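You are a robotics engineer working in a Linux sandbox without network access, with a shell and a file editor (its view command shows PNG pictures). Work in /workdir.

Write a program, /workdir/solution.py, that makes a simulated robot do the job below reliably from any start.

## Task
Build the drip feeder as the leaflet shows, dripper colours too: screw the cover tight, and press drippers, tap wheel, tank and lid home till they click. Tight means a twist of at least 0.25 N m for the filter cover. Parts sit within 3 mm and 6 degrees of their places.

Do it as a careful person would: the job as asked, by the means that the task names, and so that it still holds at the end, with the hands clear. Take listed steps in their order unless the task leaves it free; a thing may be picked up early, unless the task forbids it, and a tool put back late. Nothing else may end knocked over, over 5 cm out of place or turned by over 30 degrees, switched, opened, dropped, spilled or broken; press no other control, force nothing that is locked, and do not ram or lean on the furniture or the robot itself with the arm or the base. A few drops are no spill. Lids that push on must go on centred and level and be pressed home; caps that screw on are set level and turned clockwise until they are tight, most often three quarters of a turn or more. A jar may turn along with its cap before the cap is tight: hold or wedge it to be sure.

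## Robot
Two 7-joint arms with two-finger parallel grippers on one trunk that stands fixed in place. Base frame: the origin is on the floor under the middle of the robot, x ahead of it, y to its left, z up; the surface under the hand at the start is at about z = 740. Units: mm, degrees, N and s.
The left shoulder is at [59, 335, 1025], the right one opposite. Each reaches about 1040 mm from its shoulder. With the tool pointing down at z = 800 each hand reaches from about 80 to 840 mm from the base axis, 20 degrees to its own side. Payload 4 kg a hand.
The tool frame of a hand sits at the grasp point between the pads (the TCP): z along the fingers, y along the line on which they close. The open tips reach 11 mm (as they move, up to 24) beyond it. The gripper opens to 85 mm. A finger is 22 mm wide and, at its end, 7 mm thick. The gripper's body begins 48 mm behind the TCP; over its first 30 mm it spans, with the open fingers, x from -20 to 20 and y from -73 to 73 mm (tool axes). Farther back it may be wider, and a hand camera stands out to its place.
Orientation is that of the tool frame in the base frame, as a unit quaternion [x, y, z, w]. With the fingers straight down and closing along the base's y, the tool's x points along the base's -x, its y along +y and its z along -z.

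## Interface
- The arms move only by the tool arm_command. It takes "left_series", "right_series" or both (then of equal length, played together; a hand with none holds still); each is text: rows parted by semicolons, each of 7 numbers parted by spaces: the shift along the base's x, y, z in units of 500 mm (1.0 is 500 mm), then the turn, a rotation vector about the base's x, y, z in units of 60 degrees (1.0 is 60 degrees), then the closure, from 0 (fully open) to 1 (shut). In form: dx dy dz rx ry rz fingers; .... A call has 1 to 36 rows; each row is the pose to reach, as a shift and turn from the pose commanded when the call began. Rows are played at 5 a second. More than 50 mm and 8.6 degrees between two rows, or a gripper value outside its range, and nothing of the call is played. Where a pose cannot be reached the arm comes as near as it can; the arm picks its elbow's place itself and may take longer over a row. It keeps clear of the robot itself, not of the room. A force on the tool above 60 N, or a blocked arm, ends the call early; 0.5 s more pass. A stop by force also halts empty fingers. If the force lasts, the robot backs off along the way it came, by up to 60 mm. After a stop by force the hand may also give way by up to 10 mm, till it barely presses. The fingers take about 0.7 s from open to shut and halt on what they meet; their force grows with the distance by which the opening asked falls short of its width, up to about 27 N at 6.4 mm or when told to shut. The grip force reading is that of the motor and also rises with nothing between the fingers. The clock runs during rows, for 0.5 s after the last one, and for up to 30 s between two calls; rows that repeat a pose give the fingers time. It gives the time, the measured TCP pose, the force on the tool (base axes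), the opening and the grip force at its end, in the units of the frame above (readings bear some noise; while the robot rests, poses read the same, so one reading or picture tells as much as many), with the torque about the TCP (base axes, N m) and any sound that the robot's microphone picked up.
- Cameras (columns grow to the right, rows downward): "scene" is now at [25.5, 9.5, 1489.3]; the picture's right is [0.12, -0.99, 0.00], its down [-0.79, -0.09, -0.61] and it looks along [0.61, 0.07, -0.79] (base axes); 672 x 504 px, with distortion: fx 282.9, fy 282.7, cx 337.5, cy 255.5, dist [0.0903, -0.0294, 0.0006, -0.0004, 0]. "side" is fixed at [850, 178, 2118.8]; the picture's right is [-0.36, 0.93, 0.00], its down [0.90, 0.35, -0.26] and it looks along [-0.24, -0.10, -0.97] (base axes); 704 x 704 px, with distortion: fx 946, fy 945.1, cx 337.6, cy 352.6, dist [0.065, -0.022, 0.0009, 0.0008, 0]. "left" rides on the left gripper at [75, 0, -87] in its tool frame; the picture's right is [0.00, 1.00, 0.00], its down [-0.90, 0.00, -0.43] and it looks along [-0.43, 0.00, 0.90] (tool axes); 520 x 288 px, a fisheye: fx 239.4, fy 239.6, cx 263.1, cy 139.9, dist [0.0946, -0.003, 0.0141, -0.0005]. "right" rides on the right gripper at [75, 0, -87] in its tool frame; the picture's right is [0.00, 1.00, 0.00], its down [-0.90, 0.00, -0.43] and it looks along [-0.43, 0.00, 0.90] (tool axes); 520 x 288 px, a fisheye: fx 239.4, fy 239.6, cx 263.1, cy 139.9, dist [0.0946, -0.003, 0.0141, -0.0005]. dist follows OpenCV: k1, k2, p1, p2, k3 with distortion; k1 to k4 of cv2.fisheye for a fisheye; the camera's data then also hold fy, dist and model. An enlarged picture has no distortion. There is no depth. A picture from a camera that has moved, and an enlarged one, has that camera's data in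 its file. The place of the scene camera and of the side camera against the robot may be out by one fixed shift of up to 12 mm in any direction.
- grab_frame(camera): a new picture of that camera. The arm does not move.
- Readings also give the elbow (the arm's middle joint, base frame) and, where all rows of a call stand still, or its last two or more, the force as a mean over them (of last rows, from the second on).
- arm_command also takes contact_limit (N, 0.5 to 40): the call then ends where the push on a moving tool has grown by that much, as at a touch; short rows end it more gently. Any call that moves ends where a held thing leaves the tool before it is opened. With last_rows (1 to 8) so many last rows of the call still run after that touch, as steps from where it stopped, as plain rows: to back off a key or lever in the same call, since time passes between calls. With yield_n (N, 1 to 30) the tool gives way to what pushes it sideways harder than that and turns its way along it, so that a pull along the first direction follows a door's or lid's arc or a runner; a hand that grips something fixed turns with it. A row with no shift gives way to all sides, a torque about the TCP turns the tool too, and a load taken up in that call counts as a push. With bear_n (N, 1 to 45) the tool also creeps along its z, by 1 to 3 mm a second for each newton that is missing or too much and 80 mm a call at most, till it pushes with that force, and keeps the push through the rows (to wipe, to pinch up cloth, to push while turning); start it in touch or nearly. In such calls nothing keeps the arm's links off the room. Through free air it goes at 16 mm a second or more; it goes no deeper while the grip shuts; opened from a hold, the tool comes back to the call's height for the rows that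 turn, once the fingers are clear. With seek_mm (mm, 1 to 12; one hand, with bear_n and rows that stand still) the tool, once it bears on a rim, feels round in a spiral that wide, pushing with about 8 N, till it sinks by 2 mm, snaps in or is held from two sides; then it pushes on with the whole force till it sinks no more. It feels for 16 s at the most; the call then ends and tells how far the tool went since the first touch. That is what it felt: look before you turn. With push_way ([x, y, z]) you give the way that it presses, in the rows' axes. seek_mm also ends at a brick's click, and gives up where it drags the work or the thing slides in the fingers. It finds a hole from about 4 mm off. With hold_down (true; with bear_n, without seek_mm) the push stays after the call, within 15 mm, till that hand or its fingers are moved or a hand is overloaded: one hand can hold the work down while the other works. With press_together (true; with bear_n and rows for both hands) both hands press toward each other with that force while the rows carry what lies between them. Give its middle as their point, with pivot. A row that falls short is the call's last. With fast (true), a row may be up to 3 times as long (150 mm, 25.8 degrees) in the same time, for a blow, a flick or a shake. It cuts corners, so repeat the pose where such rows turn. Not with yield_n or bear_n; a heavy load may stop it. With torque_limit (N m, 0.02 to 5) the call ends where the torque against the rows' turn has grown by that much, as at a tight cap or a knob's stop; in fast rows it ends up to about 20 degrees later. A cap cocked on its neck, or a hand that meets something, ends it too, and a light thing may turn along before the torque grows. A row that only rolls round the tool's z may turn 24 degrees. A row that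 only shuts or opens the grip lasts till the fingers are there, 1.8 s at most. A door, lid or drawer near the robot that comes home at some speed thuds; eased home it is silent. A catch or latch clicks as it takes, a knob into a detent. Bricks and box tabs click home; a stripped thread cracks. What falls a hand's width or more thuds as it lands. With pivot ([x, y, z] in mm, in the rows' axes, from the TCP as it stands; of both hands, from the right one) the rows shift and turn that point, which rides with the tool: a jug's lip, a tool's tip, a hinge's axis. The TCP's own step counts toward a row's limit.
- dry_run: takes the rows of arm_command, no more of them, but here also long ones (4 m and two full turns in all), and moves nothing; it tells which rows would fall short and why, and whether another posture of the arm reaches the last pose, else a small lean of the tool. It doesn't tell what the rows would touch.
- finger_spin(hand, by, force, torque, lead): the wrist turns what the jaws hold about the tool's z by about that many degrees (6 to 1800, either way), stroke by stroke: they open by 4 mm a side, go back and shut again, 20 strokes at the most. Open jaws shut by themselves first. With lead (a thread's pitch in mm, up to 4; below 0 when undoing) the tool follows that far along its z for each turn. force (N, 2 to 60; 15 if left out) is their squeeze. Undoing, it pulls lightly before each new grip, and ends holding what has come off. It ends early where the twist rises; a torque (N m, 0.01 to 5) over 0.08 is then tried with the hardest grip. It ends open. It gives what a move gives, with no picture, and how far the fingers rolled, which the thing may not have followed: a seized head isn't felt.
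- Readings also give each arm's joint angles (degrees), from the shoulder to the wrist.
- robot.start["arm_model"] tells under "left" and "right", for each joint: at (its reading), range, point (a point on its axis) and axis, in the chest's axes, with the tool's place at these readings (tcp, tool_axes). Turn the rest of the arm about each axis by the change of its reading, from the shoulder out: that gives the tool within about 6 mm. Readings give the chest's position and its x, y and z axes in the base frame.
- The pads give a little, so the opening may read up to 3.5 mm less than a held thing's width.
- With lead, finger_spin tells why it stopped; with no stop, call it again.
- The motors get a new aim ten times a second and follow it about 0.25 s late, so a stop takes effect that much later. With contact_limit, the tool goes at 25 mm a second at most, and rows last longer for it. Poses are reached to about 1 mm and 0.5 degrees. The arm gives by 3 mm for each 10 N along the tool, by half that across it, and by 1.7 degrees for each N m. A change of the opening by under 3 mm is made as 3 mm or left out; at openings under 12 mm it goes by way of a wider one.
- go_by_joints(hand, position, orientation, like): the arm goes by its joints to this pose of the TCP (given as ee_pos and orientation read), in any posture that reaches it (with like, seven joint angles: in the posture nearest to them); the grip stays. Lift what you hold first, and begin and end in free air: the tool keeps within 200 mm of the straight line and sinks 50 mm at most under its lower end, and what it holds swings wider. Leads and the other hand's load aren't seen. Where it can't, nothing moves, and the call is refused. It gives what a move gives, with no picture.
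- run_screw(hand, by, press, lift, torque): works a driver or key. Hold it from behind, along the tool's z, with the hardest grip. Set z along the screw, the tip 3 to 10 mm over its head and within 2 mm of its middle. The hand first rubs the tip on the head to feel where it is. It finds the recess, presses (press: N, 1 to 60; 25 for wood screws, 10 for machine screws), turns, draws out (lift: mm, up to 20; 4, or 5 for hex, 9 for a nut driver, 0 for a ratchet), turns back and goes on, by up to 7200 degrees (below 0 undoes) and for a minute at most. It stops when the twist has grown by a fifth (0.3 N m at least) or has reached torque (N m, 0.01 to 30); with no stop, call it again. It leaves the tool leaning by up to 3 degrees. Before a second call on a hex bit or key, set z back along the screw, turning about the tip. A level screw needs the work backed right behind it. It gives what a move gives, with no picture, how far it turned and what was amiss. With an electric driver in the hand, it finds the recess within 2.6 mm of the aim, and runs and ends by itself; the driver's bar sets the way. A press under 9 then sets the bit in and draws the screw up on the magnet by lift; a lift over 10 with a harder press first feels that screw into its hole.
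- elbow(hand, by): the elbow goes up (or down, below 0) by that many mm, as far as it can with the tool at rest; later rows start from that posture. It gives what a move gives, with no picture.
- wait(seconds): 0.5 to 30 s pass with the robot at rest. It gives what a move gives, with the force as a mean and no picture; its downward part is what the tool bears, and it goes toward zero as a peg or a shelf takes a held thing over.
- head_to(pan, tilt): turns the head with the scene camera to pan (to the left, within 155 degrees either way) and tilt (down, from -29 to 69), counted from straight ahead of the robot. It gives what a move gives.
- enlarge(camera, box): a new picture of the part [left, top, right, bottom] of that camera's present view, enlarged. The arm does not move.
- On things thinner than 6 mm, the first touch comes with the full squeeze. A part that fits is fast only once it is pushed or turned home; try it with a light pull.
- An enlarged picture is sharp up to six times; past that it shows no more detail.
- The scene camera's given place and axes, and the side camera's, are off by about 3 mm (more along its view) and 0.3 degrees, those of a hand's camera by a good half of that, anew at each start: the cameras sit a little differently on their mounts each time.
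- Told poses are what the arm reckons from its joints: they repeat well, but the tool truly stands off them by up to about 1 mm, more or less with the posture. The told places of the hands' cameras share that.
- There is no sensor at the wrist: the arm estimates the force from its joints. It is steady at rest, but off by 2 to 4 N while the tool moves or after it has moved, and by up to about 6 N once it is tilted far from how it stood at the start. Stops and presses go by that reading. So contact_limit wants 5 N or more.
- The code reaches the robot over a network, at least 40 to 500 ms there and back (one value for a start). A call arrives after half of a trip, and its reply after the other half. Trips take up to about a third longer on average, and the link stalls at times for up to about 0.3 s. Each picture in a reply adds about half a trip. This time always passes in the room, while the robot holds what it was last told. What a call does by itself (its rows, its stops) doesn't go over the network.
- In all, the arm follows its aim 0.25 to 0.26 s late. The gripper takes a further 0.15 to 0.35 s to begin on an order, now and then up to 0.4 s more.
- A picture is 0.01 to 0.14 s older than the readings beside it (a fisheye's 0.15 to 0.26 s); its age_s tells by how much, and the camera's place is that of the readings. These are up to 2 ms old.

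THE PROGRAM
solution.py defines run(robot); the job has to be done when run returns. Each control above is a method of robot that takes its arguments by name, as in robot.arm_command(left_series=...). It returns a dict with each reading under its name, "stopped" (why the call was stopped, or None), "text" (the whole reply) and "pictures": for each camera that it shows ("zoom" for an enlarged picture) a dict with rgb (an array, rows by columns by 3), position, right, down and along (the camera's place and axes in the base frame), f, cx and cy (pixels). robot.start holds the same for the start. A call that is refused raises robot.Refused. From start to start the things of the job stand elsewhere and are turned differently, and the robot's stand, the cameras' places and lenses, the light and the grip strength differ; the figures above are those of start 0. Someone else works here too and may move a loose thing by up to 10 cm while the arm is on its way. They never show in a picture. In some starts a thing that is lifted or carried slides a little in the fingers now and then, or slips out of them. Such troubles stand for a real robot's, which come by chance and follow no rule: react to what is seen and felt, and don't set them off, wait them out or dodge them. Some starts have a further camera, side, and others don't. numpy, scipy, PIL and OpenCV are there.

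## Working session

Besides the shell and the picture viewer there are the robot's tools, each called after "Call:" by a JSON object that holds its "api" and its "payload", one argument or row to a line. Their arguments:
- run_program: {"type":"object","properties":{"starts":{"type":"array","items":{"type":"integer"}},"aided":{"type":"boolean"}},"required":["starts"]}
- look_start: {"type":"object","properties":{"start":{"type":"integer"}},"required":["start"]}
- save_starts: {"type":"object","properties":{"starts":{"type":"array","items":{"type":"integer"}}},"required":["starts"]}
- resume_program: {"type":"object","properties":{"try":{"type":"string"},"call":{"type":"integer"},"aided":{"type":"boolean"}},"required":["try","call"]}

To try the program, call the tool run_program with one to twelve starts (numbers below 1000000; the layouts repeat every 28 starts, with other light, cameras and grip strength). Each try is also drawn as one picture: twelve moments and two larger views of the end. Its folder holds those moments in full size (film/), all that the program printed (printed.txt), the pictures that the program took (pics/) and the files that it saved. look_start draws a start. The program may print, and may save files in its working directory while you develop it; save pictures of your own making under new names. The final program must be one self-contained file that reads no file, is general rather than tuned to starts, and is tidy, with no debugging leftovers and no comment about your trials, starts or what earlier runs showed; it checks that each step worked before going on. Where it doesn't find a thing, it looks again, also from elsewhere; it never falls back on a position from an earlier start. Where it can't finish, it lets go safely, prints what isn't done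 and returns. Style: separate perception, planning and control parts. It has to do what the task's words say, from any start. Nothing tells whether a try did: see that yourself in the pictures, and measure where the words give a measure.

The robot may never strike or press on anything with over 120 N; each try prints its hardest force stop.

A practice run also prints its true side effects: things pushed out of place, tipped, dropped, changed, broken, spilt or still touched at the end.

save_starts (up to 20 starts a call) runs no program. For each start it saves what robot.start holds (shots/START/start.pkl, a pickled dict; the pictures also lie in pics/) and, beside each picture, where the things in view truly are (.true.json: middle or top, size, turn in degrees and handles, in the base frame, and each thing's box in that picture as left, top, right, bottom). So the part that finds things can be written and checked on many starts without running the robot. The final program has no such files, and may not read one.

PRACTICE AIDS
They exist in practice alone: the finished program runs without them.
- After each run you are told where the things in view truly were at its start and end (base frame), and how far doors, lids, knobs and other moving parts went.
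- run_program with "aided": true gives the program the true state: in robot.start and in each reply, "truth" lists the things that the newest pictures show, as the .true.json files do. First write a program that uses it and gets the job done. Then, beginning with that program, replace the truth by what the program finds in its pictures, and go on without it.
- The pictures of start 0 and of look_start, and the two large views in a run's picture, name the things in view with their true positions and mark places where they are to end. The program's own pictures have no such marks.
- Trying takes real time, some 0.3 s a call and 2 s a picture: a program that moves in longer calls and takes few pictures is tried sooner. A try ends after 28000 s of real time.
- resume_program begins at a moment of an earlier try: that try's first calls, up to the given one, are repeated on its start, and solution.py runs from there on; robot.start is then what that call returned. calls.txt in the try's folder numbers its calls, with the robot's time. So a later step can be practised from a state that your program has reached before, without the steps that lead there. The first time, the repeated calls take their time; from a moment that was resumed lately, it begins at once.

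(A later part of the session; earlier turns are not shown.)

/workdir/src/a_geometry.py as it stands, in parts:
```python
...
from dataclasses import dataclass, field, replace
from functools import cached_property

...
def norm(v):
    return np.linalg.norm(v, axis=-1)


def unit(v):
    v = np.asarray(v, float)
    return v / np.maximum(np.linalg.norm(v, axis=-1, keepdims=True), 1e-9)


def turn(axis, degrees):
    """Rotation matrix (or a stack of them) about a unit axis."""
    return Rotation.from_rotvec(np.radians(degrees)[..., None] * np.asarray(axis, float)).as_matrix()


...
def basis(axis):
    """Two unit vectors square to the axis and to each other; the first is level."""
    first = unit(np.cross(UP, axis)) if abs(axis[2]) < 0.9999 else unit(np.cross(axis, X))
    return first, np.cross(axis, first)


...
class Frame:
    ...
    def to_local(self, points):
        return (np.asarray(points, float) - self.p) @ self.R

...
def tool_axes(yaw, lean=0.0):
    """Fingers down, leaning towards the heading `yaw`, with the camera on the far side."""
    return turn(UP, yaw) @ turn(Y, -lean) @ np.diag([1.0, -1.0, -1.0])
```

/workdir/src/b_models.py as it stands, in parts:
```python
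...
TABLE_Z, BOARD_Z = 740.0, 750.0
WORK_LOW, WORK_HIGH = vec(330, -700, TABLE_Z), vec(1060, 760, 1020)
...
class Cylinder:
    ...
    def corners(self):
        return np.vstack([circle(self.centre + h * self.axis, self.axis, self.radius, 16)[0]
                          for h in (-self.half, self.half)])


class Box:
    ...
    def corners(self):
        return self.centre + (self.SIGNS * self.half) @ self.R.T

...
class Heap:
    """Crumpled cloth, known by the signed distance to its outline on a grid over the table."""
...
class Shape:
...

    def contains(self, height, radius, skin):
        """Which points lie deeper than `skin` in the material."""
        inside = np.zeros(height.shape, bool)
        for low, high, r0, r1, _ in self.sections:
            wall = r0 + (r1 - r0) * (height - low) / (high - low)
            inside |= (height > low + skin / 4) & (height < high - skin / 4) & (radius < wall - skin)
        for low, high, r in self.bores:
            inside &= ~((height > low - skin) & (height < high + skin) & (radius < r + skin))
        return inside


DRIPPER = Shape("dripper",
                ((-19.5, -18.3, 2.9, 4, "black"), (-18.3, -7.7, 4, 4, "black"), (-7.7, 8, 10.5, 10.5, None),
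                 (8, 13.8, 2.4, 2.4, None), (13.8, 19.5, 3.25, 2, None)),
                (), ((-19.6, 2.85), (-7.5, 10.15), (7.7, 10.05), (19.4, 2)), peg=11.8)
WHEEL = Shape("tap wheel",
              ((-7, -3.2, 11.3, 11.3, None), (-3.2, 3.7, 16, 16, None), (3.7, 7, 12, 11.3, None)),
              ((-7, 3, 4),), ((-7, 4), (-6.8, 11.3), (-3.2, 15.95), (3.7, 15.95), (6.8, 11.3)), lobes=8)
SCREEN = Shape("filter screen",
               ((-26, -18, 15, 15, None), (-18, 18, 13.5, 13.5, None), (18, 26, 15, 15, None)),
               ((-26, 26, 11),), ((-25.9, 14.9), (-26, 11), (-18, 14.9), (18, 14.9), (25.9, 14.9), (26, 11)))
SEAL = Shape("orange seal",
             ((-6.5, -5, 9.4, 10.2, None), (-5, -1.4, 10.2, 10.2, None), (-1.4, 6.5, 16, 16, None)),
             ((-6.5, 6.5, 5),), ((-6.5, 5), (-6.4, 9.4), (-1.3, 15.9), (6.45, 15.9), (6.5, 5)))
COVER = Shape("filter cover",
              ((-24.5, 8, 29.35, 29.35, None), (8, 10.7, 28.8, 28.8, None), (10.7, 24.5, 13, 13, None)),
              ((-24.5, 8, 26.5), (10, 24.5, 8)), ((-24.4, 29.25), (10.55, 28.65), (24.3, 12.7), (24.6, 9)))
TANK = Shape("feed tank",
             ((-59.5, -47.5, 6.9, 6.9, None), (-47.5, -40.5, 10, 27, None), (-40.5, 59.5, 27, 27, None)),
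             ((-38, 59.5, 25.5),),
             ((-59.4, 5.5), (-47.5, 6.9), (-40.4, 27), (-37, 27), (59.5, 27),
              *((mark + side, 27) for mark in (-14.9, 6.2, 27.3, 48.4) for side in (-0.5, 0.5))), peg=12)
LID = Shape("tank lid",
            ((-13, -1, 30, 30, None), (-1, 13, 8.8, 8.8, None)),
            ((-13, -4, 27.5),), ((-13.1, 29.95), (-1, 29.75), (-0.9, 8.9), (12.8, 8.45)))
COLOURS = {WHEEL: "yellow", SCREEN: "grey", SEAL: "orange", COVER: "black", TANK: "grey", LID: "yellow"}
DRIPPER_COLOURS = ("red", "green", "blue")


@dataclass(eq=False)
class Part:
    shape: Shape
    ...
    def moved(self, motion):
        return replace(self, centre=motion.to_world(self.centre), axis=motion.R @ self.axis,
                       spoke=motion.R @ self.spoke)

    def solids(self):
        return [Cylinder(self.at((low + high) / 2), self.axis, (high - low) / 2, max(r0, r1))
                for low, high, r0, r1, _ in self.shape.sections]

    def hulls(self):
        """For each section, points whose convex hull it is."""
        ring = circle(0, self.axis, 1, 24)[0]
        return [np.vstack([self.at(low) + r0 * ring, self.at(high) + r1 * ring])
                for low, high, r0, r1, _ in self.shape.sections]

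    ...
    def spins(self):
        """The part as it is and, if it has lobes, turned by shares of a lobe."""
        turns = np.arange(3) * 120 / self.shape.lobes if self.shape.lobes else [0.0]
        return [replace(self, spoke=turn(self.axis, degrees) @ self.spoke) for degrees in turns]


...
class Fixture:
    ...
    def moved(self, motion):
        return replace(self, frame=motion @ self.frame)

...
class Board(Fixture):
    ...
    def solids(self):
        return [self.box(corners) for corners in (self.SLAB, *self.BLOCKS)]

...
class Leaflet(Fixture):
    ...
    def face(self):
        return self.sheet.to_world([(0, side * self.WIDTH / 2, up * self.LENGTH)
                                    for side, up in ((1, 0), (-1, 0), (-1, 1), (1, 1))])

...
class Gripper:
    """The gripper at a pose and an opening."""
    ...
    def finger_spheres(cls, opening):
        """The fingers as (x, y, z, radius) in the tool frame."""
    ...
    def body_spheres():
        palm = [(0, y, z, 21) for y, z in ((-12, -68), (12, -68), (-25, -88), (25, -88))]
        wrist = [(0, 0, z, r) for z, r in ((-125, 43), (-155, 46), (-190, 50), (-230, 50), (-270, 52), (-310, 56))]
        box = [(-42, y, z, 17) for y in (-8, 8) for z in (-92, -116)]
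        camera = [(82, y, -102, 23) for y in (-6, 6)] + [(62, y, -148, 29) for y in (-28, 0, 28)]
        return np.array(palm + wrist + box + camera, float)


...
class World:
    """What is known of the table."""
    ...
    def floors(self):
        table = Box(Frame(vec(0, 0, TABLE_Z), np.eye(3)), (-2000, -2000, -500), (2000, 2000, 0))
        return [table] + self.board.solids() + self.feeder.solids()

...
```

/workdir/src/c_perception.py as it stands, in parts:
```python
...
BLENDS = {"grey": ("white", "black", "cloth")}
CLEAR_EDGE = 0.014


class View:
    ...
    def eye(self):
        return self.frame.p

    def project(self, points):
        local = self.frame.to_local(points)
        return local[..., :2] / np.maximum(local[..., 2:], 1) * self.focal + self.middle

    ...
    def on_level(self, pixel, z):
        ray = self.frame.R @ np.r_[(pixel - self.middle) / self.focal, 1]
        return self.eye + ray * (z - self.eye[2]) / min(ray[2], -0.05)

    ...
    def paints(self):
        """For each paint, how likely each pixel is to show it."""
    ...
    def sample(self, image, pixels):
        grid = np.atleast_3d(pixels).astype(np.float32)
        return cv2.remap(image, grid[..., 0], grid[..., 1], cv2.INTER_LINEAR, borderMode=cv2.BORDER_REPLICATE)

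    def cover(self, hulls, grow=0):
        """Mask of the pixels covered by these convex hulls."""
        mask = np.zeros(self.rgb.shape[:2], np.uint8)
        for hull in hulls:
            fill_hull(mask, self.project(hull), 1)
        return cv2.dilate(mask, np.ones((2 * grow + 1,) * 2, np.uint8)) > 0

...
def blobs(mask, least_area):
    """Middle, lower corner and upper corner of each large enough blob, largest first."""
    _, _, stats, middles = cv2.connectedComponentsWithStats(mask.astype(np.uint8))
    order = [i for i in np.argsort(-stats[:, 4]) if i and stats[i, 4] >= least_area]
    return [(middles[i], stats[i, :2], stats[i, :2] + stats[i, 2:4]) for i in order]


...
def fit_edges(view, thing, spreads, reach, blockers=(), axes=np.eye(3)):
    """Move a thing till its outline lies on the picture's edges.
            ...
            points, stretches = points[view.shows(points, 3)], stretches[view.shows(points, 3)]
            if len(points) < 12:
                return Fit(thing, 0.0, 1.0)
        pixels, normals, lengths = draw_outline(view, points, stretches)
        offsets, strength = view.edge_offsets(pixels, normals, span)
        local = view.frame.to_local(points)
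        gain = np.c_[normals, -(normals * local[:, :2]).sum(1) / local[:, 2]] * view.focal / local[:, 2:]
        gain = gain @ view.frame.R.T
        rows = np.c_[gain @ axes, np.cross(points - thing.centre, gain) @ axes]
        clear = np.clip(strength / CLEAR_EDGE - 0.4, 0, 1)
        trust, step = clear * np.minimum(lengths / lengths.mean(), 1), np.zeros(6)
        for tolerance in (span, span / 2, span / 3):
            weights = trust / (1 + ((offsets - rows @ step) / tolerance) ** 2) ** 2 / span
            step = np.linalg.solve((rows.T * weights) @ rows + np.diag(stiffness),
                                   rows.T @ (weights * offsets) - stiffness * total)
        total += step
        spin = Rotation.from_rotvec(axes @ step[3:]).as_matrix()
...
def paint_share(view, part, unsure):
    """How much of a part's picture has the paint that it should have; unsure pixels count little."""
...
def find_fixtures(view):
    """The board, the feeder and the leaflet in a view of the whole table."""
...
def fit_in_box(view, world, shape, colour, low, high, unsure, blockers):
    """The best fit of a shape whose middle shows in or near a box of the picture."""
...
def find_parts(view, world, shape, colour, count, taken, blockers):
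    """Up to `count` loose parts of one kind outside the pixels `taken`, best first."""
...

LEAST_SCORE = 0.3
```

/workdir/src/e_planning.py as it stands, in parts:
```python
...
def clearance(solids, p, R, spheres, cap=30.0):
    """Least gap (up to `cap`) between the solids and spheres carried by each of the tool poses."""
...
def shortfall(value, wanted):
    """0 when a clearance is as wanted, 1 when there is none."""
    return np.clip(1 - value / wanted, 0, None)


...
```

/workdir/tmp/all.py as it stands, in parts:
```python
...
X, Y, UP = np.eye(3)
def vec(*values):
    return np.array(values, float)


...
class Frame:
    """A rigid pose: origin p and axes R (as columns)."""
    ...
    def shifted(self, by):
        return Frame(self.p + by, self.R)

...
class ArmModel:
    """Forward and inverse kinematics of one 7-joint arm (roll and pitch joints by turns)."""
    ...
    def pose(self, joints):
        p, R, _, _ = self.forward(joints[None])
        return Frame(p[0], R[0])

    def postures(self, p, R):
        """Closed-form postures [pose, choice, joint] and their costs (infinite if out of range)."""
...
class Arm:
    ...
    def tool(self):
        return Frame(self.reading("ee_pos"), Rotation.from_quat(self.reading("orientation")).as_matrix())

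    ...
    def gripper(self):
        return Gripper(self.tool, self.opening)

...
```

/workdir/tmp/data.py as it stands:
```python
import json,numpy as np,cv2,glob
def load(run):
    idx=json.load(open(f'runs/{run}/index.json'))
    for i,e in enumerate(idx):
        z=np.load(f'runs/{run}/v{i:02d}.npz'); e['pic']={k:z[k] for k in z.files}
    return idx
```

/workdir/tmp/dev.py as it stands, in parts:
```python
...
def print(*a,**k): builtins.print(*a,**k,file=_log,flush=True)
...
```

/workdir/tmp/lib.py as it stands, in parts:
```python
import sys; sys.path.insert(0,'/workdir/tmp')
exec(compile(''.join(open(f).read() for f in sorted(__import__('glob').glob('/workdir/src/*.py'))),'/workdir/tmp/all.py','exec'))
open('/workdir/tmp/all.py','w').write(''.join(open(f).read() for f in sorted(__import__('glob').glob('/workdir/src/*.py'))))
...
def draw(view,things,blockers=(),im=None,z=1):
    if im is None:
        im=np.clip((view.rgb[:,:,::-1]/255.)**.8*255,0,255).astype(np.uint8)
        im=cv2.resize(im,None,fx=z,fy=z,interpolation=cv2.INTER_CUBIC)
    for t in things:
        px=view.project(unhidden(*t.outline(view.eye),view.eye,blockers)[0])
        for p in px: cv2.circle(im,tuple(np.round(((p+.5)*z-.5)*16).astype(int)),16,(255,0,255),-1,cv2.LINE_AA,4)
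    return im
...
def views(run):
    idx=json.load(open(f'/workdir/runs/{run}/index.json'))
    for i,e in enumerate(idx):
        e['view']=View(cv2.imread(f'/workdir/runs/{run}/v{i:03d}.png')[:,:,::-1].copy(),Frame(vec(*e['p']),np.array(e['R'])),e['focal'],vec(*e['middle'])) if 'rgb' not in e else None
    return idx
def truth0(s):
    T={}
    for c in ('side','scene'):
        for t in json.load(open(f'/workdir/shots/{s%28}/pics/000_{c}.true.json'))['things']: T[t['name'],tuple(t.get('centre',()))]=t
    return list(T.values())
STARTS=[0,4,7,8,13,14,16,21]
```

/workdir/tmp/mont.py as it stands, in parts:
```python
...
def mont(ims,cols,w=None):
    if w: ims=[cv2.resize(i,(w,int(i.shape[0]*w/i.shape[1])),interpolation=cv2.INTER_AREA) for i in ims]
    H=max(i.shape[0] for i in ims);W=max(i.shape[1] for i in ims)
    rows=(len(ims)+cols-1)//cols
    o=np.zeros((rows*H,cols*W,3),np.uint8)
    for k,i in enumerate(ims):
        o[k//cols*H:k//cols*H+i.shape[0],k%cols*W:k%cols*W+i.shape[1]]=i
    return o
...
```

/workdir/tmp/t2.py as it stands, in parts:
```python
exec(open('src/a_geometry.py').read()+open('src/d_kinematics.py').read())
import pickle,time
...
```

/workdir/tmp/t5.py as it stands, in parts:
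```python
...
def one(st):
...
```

View /workdir/runs/010_start4/v002.png

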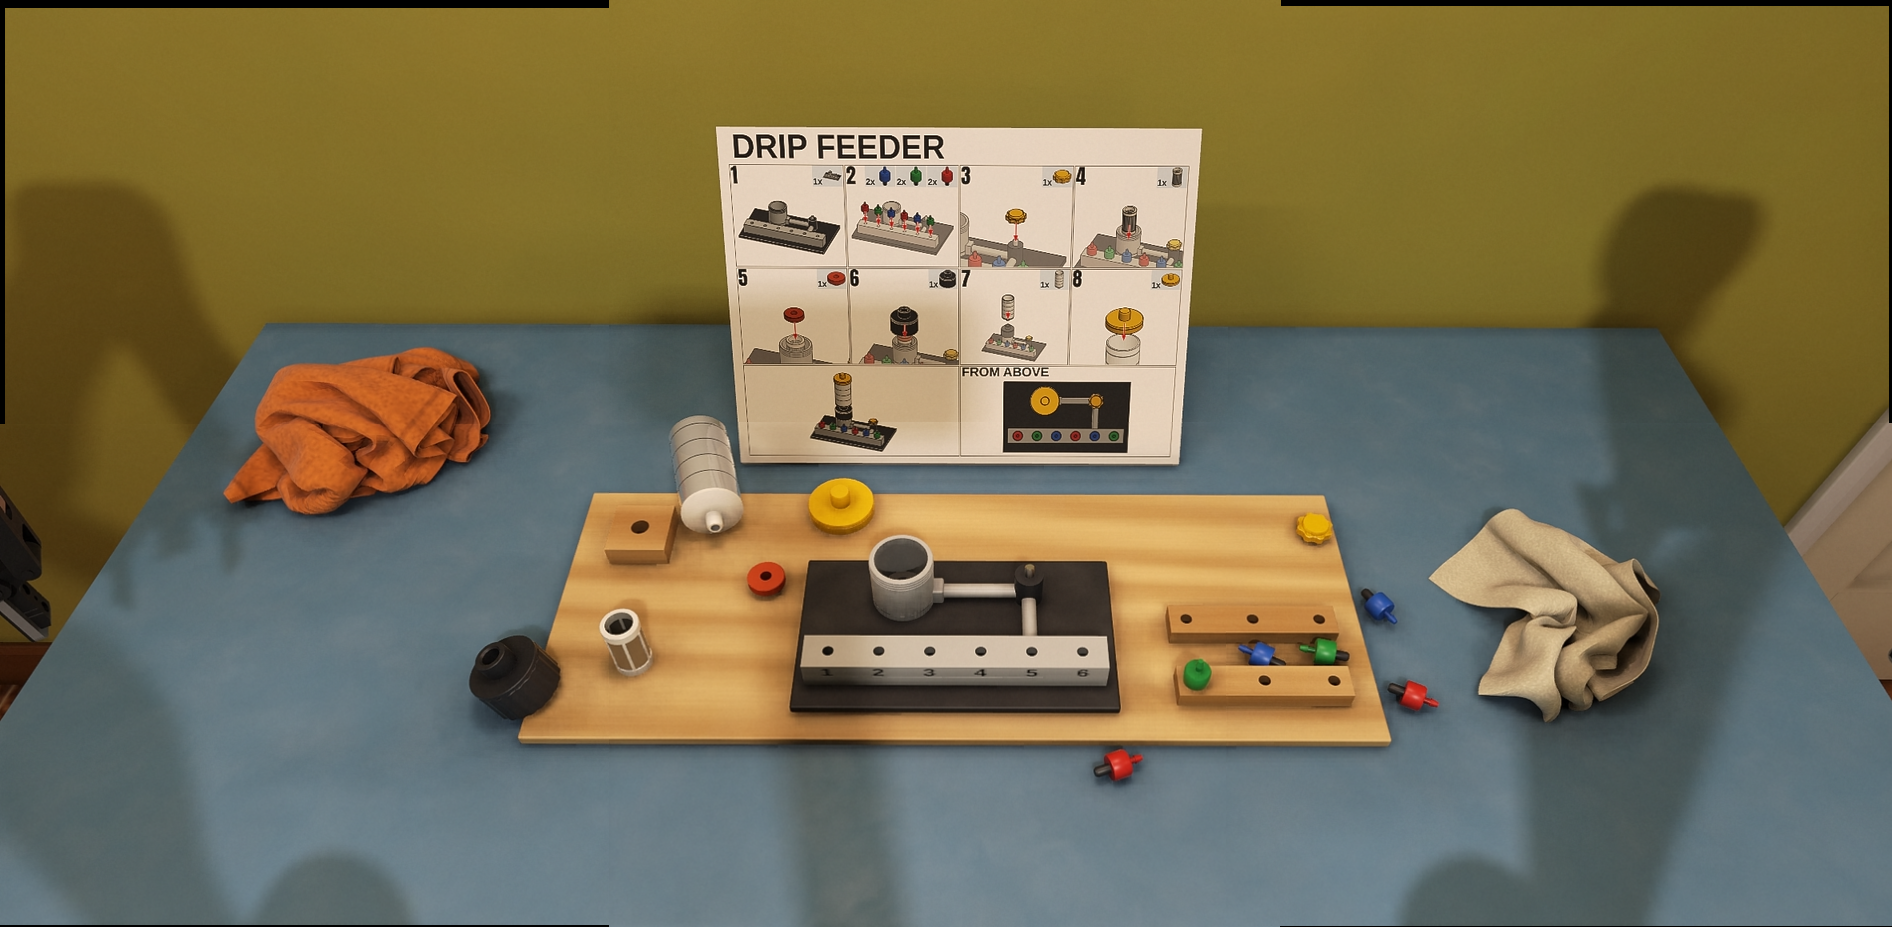

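```bash
cd /workdir && export OMP_NUM_THREADS=1 OPENBLAS_NUM_THREADS=1 && cat > tmp/t11.py <<'E'
from lib import *
ims=[]
for st in (4,7,8):
    D=views(f'010_start{st}')
    v=[e for e in D if e['tag']=='survey'][0]['view']; T=truth0(st)
    b,f,l=find_fixtures(v)
    tb=[t for t in T if t['name']=='plywood board'][0]; sh=vec(*tb['centre'][:2],750)-b.centre
    v.frame=v.frame.shifted(sh); M=Frame(sh,np.eye(3)); b,f,l=b.moved(M),f.moved(M),l.moved(M); w=World(b,f,l)
    taken=v.cover([s.corners() for s in f.solids()]+[l.face()],3)
    taken|=~v.cover([Box(Frame(np.zeros(3),np.eye(3)),WORK_LOW,WORK_HIGH*vec(1,1,0)+UP*760).corners()])
    t=[t for t in T if t['name']=='feed tank'][0]
    c=v.project(vec(*t['centre'])).astype(int)
    scale = v.scale(v.on_level(v.size / 2, BOARD_Z))
    grain = np.ones((int(4 * scale) + 1,) * 2, np.uint8)
    mask = cv2.morphologyEx(((v.paints['grey'] > 0.5) & ~taken).astype(np.uint8), cv2.MORPH_OPEN, grain)
    print(st,c,[(s[0].round(),s[2]-s[1]) for s in blobs(mask,0.35*(27*scale)**2)],220*scale)
    sl=np.s_[c[1]-130:c[1]+130,c[0]-200:c[0]+200]
    ims+= [v.rgb[sl][:,:,::-1], np.dstack([mask[sl]*255,taken[sl]*120,(v.paints['grey'][sl]*255)]).astype(np.uint8)]
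cv2.imwrite('tmp/m1.png',mont(ims,2))
E
python3 tmp/t11.py
```

```text
4 [705 481] [(array([1560.,  618.]), array([250, 228], dtype=int32)), (array([837., 826.]), array([112, 167], dtype=int32)), (array([790., 469.]), array([511, 120], dtype=int32)), (array([513., 676.]), array([89, 85], dtype=int32)), (array([620., 627.]), array([42, 44], dtype=int32)), (array([1632.,  838.]), array([26, 39], dtype=int32)), (array([1659.,  406.]), array([32, 20], dtype=int32)), (array([488., 395.]), array([18, 48], dtype=int32)), (array([241., 456.]), array([27, 19], dtype=int32)), (array([1652.,  470.]), array([26, 17], dtype=int32)), (array([1614.,  332.]), array([29, 14], dtype=int32)), (array([637., 667.]), array([32, 23], dtype=int32))] 230.4928286015209
7 [881 445] [(array([1645.,  560.]), array([231, 201], dtype=int32)), (array([953., 449.]), array([424,  92], dtype=int32)), (array([640., 625.]), array([80, 78], dtype=int32)), (array([855., 612.]), array([41, 68], dtype=int32))] 228.80689446588448
8 [787 508] [(array([1563.,  609.]), array([233, 214], dtype=int32)), (array([862., 491.]), array([474, 111], dtype=int32)), (array([844., 828.]), array([ 93, 165], dtype=int32)), (array([598., 694.]), array([80, 84], dtype=int32)), (array([514., 682.]), array([64, 69], dtype=int32)), (array([940., 518.]), array([73, 15], dtype=int32)), (array([1152.,  572.]), array([42,  9], dtype=int32))] 228.96972947337414
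```

```bash
cd /workdir && python3 - <<'E'
import re
p='src/c_perception.py'; s=open(p).read()
s=s.replace("grain = np.ones((int(4 * scale) + 1,) * 2, np.uint8)","grain = np.ones((int(0.38 * shape.radius * scale) + 1,) * 2, np.uint8)")
s=s.replace('''

LEAST_SCORE = 0.3
''','''

def find_heaps(view, taken):
    """The cloths that lie on the table."""
    cell = 4.0
    x, y = np.meshgrid(*(np.arange(WORK_LOW[i], WORK_HIGH[i], cell) for i in (0, 1)), indexing="ij")
    pixels = view.project(np.stack([x, y, np.full(x.shape, TABLE_Z)], -1))
    fabric = view.sample((view.paints["cloth"] + view.paints["orange"] + view.paints["red"]) * ~taken, pixels) > 0.5
    labels, count = ndimage.label(ndimage.binary_opening(ndimage.binary_closing(fabric, iterations=2), iterations=2))
    heaps = [ndimage.binary_fill_holes(labels == i + 1) for i in range(count)]
    return [Heap(WORK_LOW[:2], cell, cell * (ndimage.distance_transform_edt(~heap) - ndimage.distance_transform_edt(heap)))
            for heap in heaps if heap.sum() * cell ** 2 > 80 ** 2]


def hidden_by(view, solids):
    """Mask of the pixels behind those of the solids that lie before the camera."""
    corners = [solid.corners() for solid in solids]
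    return view.cover([points for points in corners if view.frame.to_local(points)[:, 2].min() > 5])


def find_again(view, world, part, gripper):
    """A loose part as it lies now, near where it was, or None."""
    nearer = [other for other in world.loose + world.built if other is not part]
    unsure = hidden_by(view, gripper.solids() + [solid for other in nearer for solid in other.solids()])
    pixel, slack = view.project(part.centre), 8 * view.scale(part.centre)
    found = fit_in_box(view, world, part.shape, part.colour, pixel - slack, pixel + slack, unsure,
                       world.floors() + gripper.solids())
    return found if found is not None and found.score > LEAST_SCORE else None


def fit_held(view, gripper, part):
    """A part between the pads, where it may have slid or swung; None if it does not show there."""
    axes, blockers = gripper.tool.R, gripper.solids()
    unsure, reach = hidden_by(view, blockers), 2.5 * view.scale(part.centre)

    def tried(shift, swing):
        start = replace(part, centre=part.centre + axes @ shift, axis=turn(axes[:, 1], swing) @ part.axis)
        fit = max((fit_edges(view, spun, (3, 0.3, 1, 1, 4, 1), reach, blockers, axes) for spun in start.spins()),
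                  key=lambda fit: fit.hit)
        return replace(fit.thing, score=fit.support * np.sqrt(paint_share(view, fit.thing, unsure)))

    found = tried(np.zeros(3), 0.0)
    if found.score < 0.6:
        others = [tried(vec(x, 0, z), swing) for x, z in ((0, 0), (4, 0), (-4, 0), (0, 4), (4, 4), (-4, 4), (8, 0), (-8, 0))
                  for swing in (0.0, 14.0, -14.0, 30.0, -30.0)]
        found = max([found] + [replace(other, score=0.9 * other.score) for other in others], key=lambda one: one.score)
    return found if found.score > LEAST_SCORE else None
''')
s=s.replace('CLEAR_EDGE = 0.014\n','CLEAR_EDGE = 0.014\nLEAST_SCORE = 0.3\n')
open(p,'w').write(s)

p='src/a_geometry.py'; s=open(p).read()
s=s.replace('''def turn(axis, degrees):''','''def cross(a, b):
    return a[..., [1, 2, 0]] * b[..., [2, 0, 1]] - a[..., [2, 0, 1]] * b[..., [1, 2, 0]]


def turn(axis, degrees):''')
s=s.replace("return np.linalg.norm(v, axis=-1)","return np.sqrt(np.einsum(\"...i,...i\", v, v))")
s=s.replace("return v / np.maximum(np.linalg.norm(v, axis=-1, keepdims=True), 1e-9)","return v / np.maximum(norm(v), 1e-9)[..., None]")
open(p,'w').write(s)
import glob
for p in glob.glob('src/*.py'):
    s=open(p).read().replace('np.cross(','cross(')
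    open(p,'w').write(s)
E
export OMP_NUM_THREADS=1 OPENBLAS_NUM_THREADS=1; time python3 tmp/t5.py 4 7 8 16
python3 - <<'E'
import json
for s in range(28):
    T=json.load(open(f'/workdir/shots/{s}/pics/000_scene.true.json'))['things']
    print(s,[t['centre'][:2] for t in T if t['name']=='plywood board'][0],end='; ')
E
```

```text
== 4 sh [  5.37 -10.06  -0.73] sc 0.75 0.81 0.77 feeder [-31.84  -0.43   0.26] leaf [189.08  -0.46  -7.97] rgbrbg
  scores [86, 79, 78, 69, 78, 74, 92, 75, 90, 68, 59, 69] t 11.9
  near scores [52, 80, 76, 74, 80, 58, 81, 60, 86, 75]
== 7 sh [-5.37 -8.14  5.16] sc 0.83 0.79 0.80 feeder [-32.25  -0.32   0.53] leaf [189.97   1.39  -8.34] rgbrbg
  scores [81, 80, 88, 82, 84, 72, 83, 58, 85, 69, 71, 79] t 8.4
  near orange seal [1.12 0.46 2.03] [-0.08  0.06  0.99] 0 0.84
  near scores [78, 89, 82, 82, 84, 71, 63, 59, 88, 66]
== 8 sh [ 1.42 -1.11  4.49] sc 0.85 0.83 0.75 feeder [-32.09   0.64   0.34] leaf [192.26 -26.93  -7.5 ] rgbrbg
  scores [80, 72, 85, 83, 69, 66, 88, 76, 88, 61, 75, 80] t 13.0
  near scores [76, 89, 64, 75, 79, 67, 66, 47, 83, 53]
== 16 sh [-14.6   -0.32  -3.41] sc 0.73 0.81 0.79 feeder [-32.36  -0.34   0.21] leaf [190.15  -0.74  -8.13] rgbrbg
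  orange seal [ 68.41 689.05   1.39] [ 0.76 -0.22  0.61] 44 0.59
  scores [78, 70, 80, 73, 76, 63, 88, 72, 59, 65, 76, 85] t 9.7
  near scores [88, 48, 78, 73, 85, 74, 57, 56, 87, 74]
0 [590.0, 60.0]; 1 [590.0, 10.0]; 2 [590.0, -40.0]; 3 [590.0, -40.0]; 4 [590.0, 10.0]; 5 [640.0, -90.0]; 6 [590.0, 10.0]; 7 [640.0, -90.0]; 8 [590.0, 10.0]; 9 [590.0, 10.0]; 10 [590.0, -90.0]; 11 [590.0, 10.0]; 12 [690.0, 60.0]; 13 [590.0, 10.0]; 14 [640.0, 10.0]; 15 [590.0, -90.0]; 16 [590.0, 110.0]; 17 [590.0, 60.0]; 18 [590.0, 10.0]; 19 [640.0, 60.0]; 20 [590.0, 10.0]; 21 [640.0, 10.0]; 22 [590.0, 10.0]; 23 [640.0, 60.0]; 24 [690.0, -40.0]; 25 [590.0, -40.0]; 26 [590.0, -40.0]; 27 [590.0, 10.0]; 
real	0m30.852s
user	0m59.713s
sys	0m0.637s
```

```bash
cd /workdir && cat >> src/c_perception.py <<'E'


def find_loose(view, world, wanted, hidden):
    """The wanted parts, given as (shape, colour), that lie loose in a view of the table."""
    fixed = world.feeder.solids() + [solid for part in world.built for solid in part.solids()]
    table = Box(Frame(np.zeros(3), np.eye(3)), WORK_LOW, (*WORK_HIGH[:2], TABLE_Z + 20))
    taken = hidden | view.cover([solid.corners() for solid in fixed] + [world.leaflet.face()], 3)
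    taken |= ~view.cover([table.corners()])
    found = []
    for shape, colour in sorted(set(wanted), key=lambda kind: (SEARCH_ORDER.index(kind[0]), kind[1])):
        for part in find_parts(view, world, shape, colour, wanted.count((shape, colour)), taken, world.board.solids() + fixed):
            taken |= view.cover(part.hulls(), 2)
            found.append(part)
    return found


def heap_pixels(view, heaps):
    """Mask of the pixels that show these heaps."""
    mask = np.zeros(view.rgb.shape[:2], np.uint8)
    for heap in heaps:
        for contour in cv2.findContours((heap.outline_distance.T < 0).astype(np.uint8), cv2.RETR_EXTERNAL, cv2.CHAIN_APPROX_NONE)[0]:
            points = np.c_[heap.origin + heap.cell * contour[:, 0], np.full(len(contour), TABLE_Z)]
            cv2.fillPoly(mask, [np.round(view.project(points)).astype(np.int32)], 1)
    return mask > 0
E
python3 - <<'E'
p='/workdir/src/b_models.py'; s=open(p).read()
s=s.replace('''DRIPPER_COLOURS = ("red", "green", "blue")
''','''DRIPPER_COLOURS = ("red", "green", "blue")
SEARCH_ORDER = (DRIPPER, LID, WHEEL, SEAL, COVER, TANK, SCREEN)   # the plainest to tell come first
''')
s=s.replace('''@dataclass(eq=False)
class Part:''','''@dataclass(frozen=True)
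class Fitting:
    """Where a kind of part may be gripped and how it goes in."""
    bands: tuple     # (from, to, cost) of the stretches of its side that the pads may take
    places: tuple    # of its middle when it is home, in the feeder's frame
    entry: float     # how far above its place it would come to rest on its mate's rim
    push: float      # the force (N) that takes it home, 0 if it is only set down


FITTINGS = {
    DRIPPER: Fitting(((-7.7, 8, 0),), tuple((-40, 100 - 40 * i, 43.7) for i in range(6)), 11.8, 25),
    WHEEL: Fitting(((-3.2, 3.7, 0),), ((35, -60, 45),), 12, 25),
    SCREEN: Fitting(((18, 26, 0),), ((35, 45, 44),), 42, 0),
    SEAL: Fitting(((-1.4, 6.5, 0),), ((35, 45, 71.4),), 5, 0),
    COVER: Fitting(((-10, 8, 0), (10.7, 24.5, 1)), ((35, 45, 70),), 14.5, 0),
    TANK: Fitting(((-25, 5, 0.3), (-5, 25, 0), (15, 45, 0.3)), ((35, 45, 142),), 12, 25),
    LID: Fitting(((-1, 13, 0), (-13, -1, 1)), ((35, 45, 205.5),), 9, 25),
}


@dataclass(eq=False)
class Part:''')
s=s.replace('''    def contains(self, height, radius, skin):''','''    def width_at(self, height):
        return 2 * max(max(r0, r1) for low, high, r0, r1, _ in self.sections if low <= height <= high)

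    def contains(self, height, radius, skin):''')
open(p,'w').write(s)
E
cat > src/e2_grasps.py <<'E'


# ----------------------------------------------------------------------------------------
# Planning: grasps
# ----------------------------------------------------------------------------------------

STANDOFF = 70.0     # how far back from a grasp the hand stops to look
HOVER = 22.0        # how far above its mate's rim a part is held to be lined up
FINGER_ROOM = 3.0   # how far each finger opens to let go


@dataclass(frozen=True, eq=False)
class Hold:
    """A way to hold a part by its sides: its middle in the tool frame and the tool's lean from its axis."""
    middle: np.ndarray
    lean: float
    width: float
    cost: float

    def poses(self, centre, axis, azimuths):
        """Tool poses that hold a part this way, all round its axis."""
        R = np.array([*basis(axis), axis]).T @ turn(UP, azimuths) @ tool_axes(0.0, self.lean)
        return centre - R @ self.middle, R


@dataclass
class Grasp:
    """Where the hand takes a part, how wide it opens for it, and where it takes it to."""
    arm: str
    part: Part
    tool: Frame
    width: float
    opening: float
    goal: Frame
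    cost: float

    @property
    def standoff(self):
        return self.tool.shifted(-STANDOFF * self.tool.R[:, 2])


@cache
def list_holds(shape):
    """The holds with enough of the pads on the part and nothing else of the gripper in touch with it."""
    holds = []
    for low, high, band_cost in FITTINGS[shape].bands:
        width = shape.width_at((low + high) / 2)
        tip, spheres = Gripper.tip(width), np.vstack([Gripper.finger_spheres(width + 4), Gripper.body_spheres()])
        for lean in (-55, -45, -35, -24, -12, 0, 10, 20, 32, 45, 57, 67, 77, 87):
            axis = turn(Y, -float(lean)) @ -UP
            for aside, depth in itertools.product((-7, -3.5, 0, 3.5, 7), (0.5, 2, 4, 6, 9, 13)):
                middle = vec(aside, 0, tip - depth) - axis * (low + high) / 2
                line = middle + np.linspace(low, high, 24)[:, None] * axis
                inset = np.minimum(11 - np.abs(line[:, 0]), tip - line[:, 2])
                contact = np.clip(inset / 4, 0, 1).mean() * (high - low)
                solids = Part(shape, "", middle, axis).solids()
                if contact > 3 and clearance(solids, np.zeros((1, 3)), np.eye(3)[None], spheres)[0] > 1.2:
                    cost = band_cost + 3 * shortfall(contact, min(high - low, 14)) + abs(aside) / 14
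                    holds.append(Hold(middle, lean, width, cost + abs(lean) / (60 if lean > 0 else 30)))
    return holds


def finger_costs(world, without, p, R, widths):
    """Cost of how near the fingers come to things, at each of these openings."""
    spheres = np.vstack([Gripper.finger_spheres(width) for width in widths])
    gaps = clearance(world.solids(without), p, R, spheres, 4.0)
    cloth = clearance(world.heaps, p, R, spheres, 8.0)
    return np.where(gaps > 0.7, 3 * shortfall(gaps, 4) ** 2 + np.minimum(3 * shortfall(cloth, 8), 9), np.inf)


def hand_costs(world, without, models, p, R, backs):
    """For each arm, the cost of reaching these poses and those `backs` away, and the posture it takes."""
    shifted = [p] + [p + back for back in backs]
    gaps, cloth = (np.min([clearance(solids, one, R, Gripper.body_spheres(), 20.0) for one in shifted], 0)
                   for solids in (world.solids(without), world.heaps))
    room = np.where(gaps > 6, 3 * shortfall(gaps, 20) ** 2 + np.minimum(2 * shortfall(cloth, 20), 9), np.inf)
    result = {}
    for name, model in models.items():
        joints, costs = zip(*(model.postures(one, R) for one in shifted))
        worst = np.max(costs, 0)
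        result[name] = room + worst.min(1), joints[0][np.arange(len(p)), worst.argmin(1)]
    return result


def rate_holds(world, models, part, holds, azimuths, rooms, back):
    """Costs [hold, azimuth] of the fingers' room (the best of `rooms`), and by arm costs and postures of the hand."""
    fingers = np.full((len(rooms), len(holds), len(azimuths)), np.inf)
    hands = {name: (np.full(fingers.shape[1:], np.inf), np.zeros((*fingers.shape[1:], 7))) for name in models}
    for _, group in itertools.groupby(range(len(holds)), lambda i: (holds[i].lean, holds[i].width)):
        group = list(group)
        poses = [holds[i].poses(part.centre, part.axis, azimuths) for i in group]
        p, R, width = np.array([pose[0] for pose in poses]), poses[0][1], holds[group[0]].width
        usable = np.zeros(len(azimuths), bool)
        for name, (cost, joints) in hand_costs(world, part, models, p.mean(0), R, back(R)).items():
            hands[name][0][group], hands[name][1][group] = cost, joints
            usable |= cost < 12
        if usable.any():
            flat = p[:, usable].reshape(-1, 3), np.tile(R[usable], (len(group), 1, 1))
            for k, (room, extra) in enumerate(rooms):
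                costs = finger_costs(world, part, *flat, (width, min(width + 2 * room, 85)))
                fingers[k][np.ix_(group, usable)] = extra + costs.reshape(len(group), -1)
    return fingers.min(0), fingers.argmin(0), hands


def plan_grasp(world, models, postures, part, seat, holds):
    """The best way to take a part and bring it, in one hold, to where `seat` shows it; None if there is none."""
    azimuths, rooms = np.arange(0.0, 360.0, 10.0), ((8, 0), (5, 0.5), (2.8, 1.5))
    taking, room, takers = rate_holds(world, models, part, holds, azimuths, rooms, lambda R: [-STANDOFF * R[:, :, 2]])
    usable = np.flatnonzero(np.isfinite(taking).any(1))
    if not len(usable):
        return None
    holds, rise = [holds[i] for i in usable], FITTINGS[part.shape].entry + HOVER
    leaving, _, leavers = rate_holds(replace(world, loose=[other for other in world.loose if other is not part]),
                                     models, seat, holds, azimuths, ((FINGER_ROOM, 0),), lambda R: [rise * UP])
    grasps = []
    for name in models:
        (take_cost, take_joints), (leave_cost, leave_joints) = (a[usable] for a in takers[name]), leavers[name]
        first = taking[usable] + take_cost + np.abs(take_joints - postures[name]).max(-1) / 200
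        total = first[:, :, None] + (leaving + leave_cost)[:, None] + vec(*(hold.cost for hold in holds))[:, None, None]
        total += np.abs(take_joints[:, :, None] - leave_joints[:, None]).max(-1) / 150
        h, a, b = np.unravel_index(total.argmin(), total.shape)
        if np.isfinite(total[h, a, b]):
            take, leave = (Frame(*(x[0] for x in holds[h].poses(one.centre, one.axis, azimuths[[i]])))
                           for one, i in ((part, a), (seat, b)))
            opening = min(holds[h].width + 2 * rooms[room[usable[h], a]][0], 85)
            grasps.append(Grasp(name, part, take, holds[h].width, opening, leave, total[h, a, b]))
    return min(grasps, key=lambda grasp: grasp.cost, default=None)
E
mv src/e_planning.py src/e1_paths.py; sed -i 's/from functools import cached_property/from functools import cache, cached_property/' src/a_geometry.py
cat > tmp/t12.py <<'E'
from lib import *
import pickle,os
from multiprocessing import Pool
cv2.setNumThreads(1)
WANTED=[(DRIPPER,c) for c in DRIPPER_COLOURS]*2+list(COLOURS.items())
def world_of(st):
    D=views(f'010_start{st}')
    v=[e for e in D if e['tag']=='survey'][0]['view']; T=truth0(st)
    b,f,l=find_fixtures(v)
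    tb=[t for t in T if t['name']=='plywood board'][0]; sh=vec(*tb['centre'][:2],750)-b.centre
    v.frame=v.frame.shifted(sh); M=Frame(sh,np.eye(3)); w=World(b.moved(M),f.moved(M),l.moved(M))
    w.heaps=find_heaps(v,v.cover([w.board.solids()[0].corners(),w.leaflet.face()],3))
    hp=heap_pixels(v,w.heaps)
    w.loose=find_loose(v,w,WANTED,hp)
    im=v.rgb[:,:,::-1].copy(); im[hp]//=2
    cv2.imwrite(f'tmp/w{st}.png',draw(v,w.loose,im=im)[250:850])
    return (w.board,w.feeder,w.leaflet,w.heaps,[(p.shape.name,p.colour,p.centre,p.axis,p.spoke,p.score) for p in w.loose])
def load_world(st):
    b,f,l,h,ps=pickle.load(open('/workdir/tmp/worlds.pkl','rb'))[st]
    S={s.name:s for s in SEARCH_ORDER}
    return World(b,f,l,h,[Part(S[p[0]],*p[1:]) for p in ps])
def models_of(st):
    s=pickle.load(open(f'/workdir/shots/{st}/start.pkl','rb'))
    chest=Frame(vec(*s['chest position']),np.array(s['chest axes']).T)
    return {n:ArmModel(s['arm_model'][n],chest) for n in ('left','right')},{n:vec(*s[n+'_joint angles']) for n in ('left','right')}
if __name__=='__main__':
    R=Pool(2).map(world_of,STARTS)
    pickle.dump(dict(zip(STARTS,R)),open('tmp/worlds.pkl','wb'))
    for st,r in zip(STARTS,R): print(st,len(r[3]),len(r[4]),[round(p[5]*100) for p in r[4]])
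    cv2.imwrite('tmp/m1.png',mont([cv2.imread(f'tmp/w{s}.png') for s in STARTS],2,940))
E
export OMP_NUM_THREADS=1 OPENBLAS_NUM_THREADS=1; time python3 tmp/t12.py
```

```text
0 2 12 [83, 69, 86, 85, 83, 67, 88, 75, 87, 61, 75, 84]
4 2 12 [78, 74, 78, 69, 86, 79, 92, 75, 90, 68, 59, 69]
7 3 12 [84, 72, 88, 82, 81, 80, 83, 58, 85, 69, 71, 79]
8 2 12 [69, 66, 85, 83, 80, 72, 88, 76, 88, 61, 75, 80]
13 2 12 [87, 80, 85, 80, 81, 77, 91, 76, 81, 63, 82, 81]
14 1 12 [74, 73, 81, 72, 82, 73, 89, 75, 68, 61, 84, 86]
16 2 12 [76, 63, 80, 73, 78, 70, 88, 72, 55, 65, 76, 85]
21 2 12 [81, 75, 90, 79, 80, 75, 87, 77, 59, 66, 86, 84]
real	0m50.108s
user	1m37.463s
sys	0m0.484s
```

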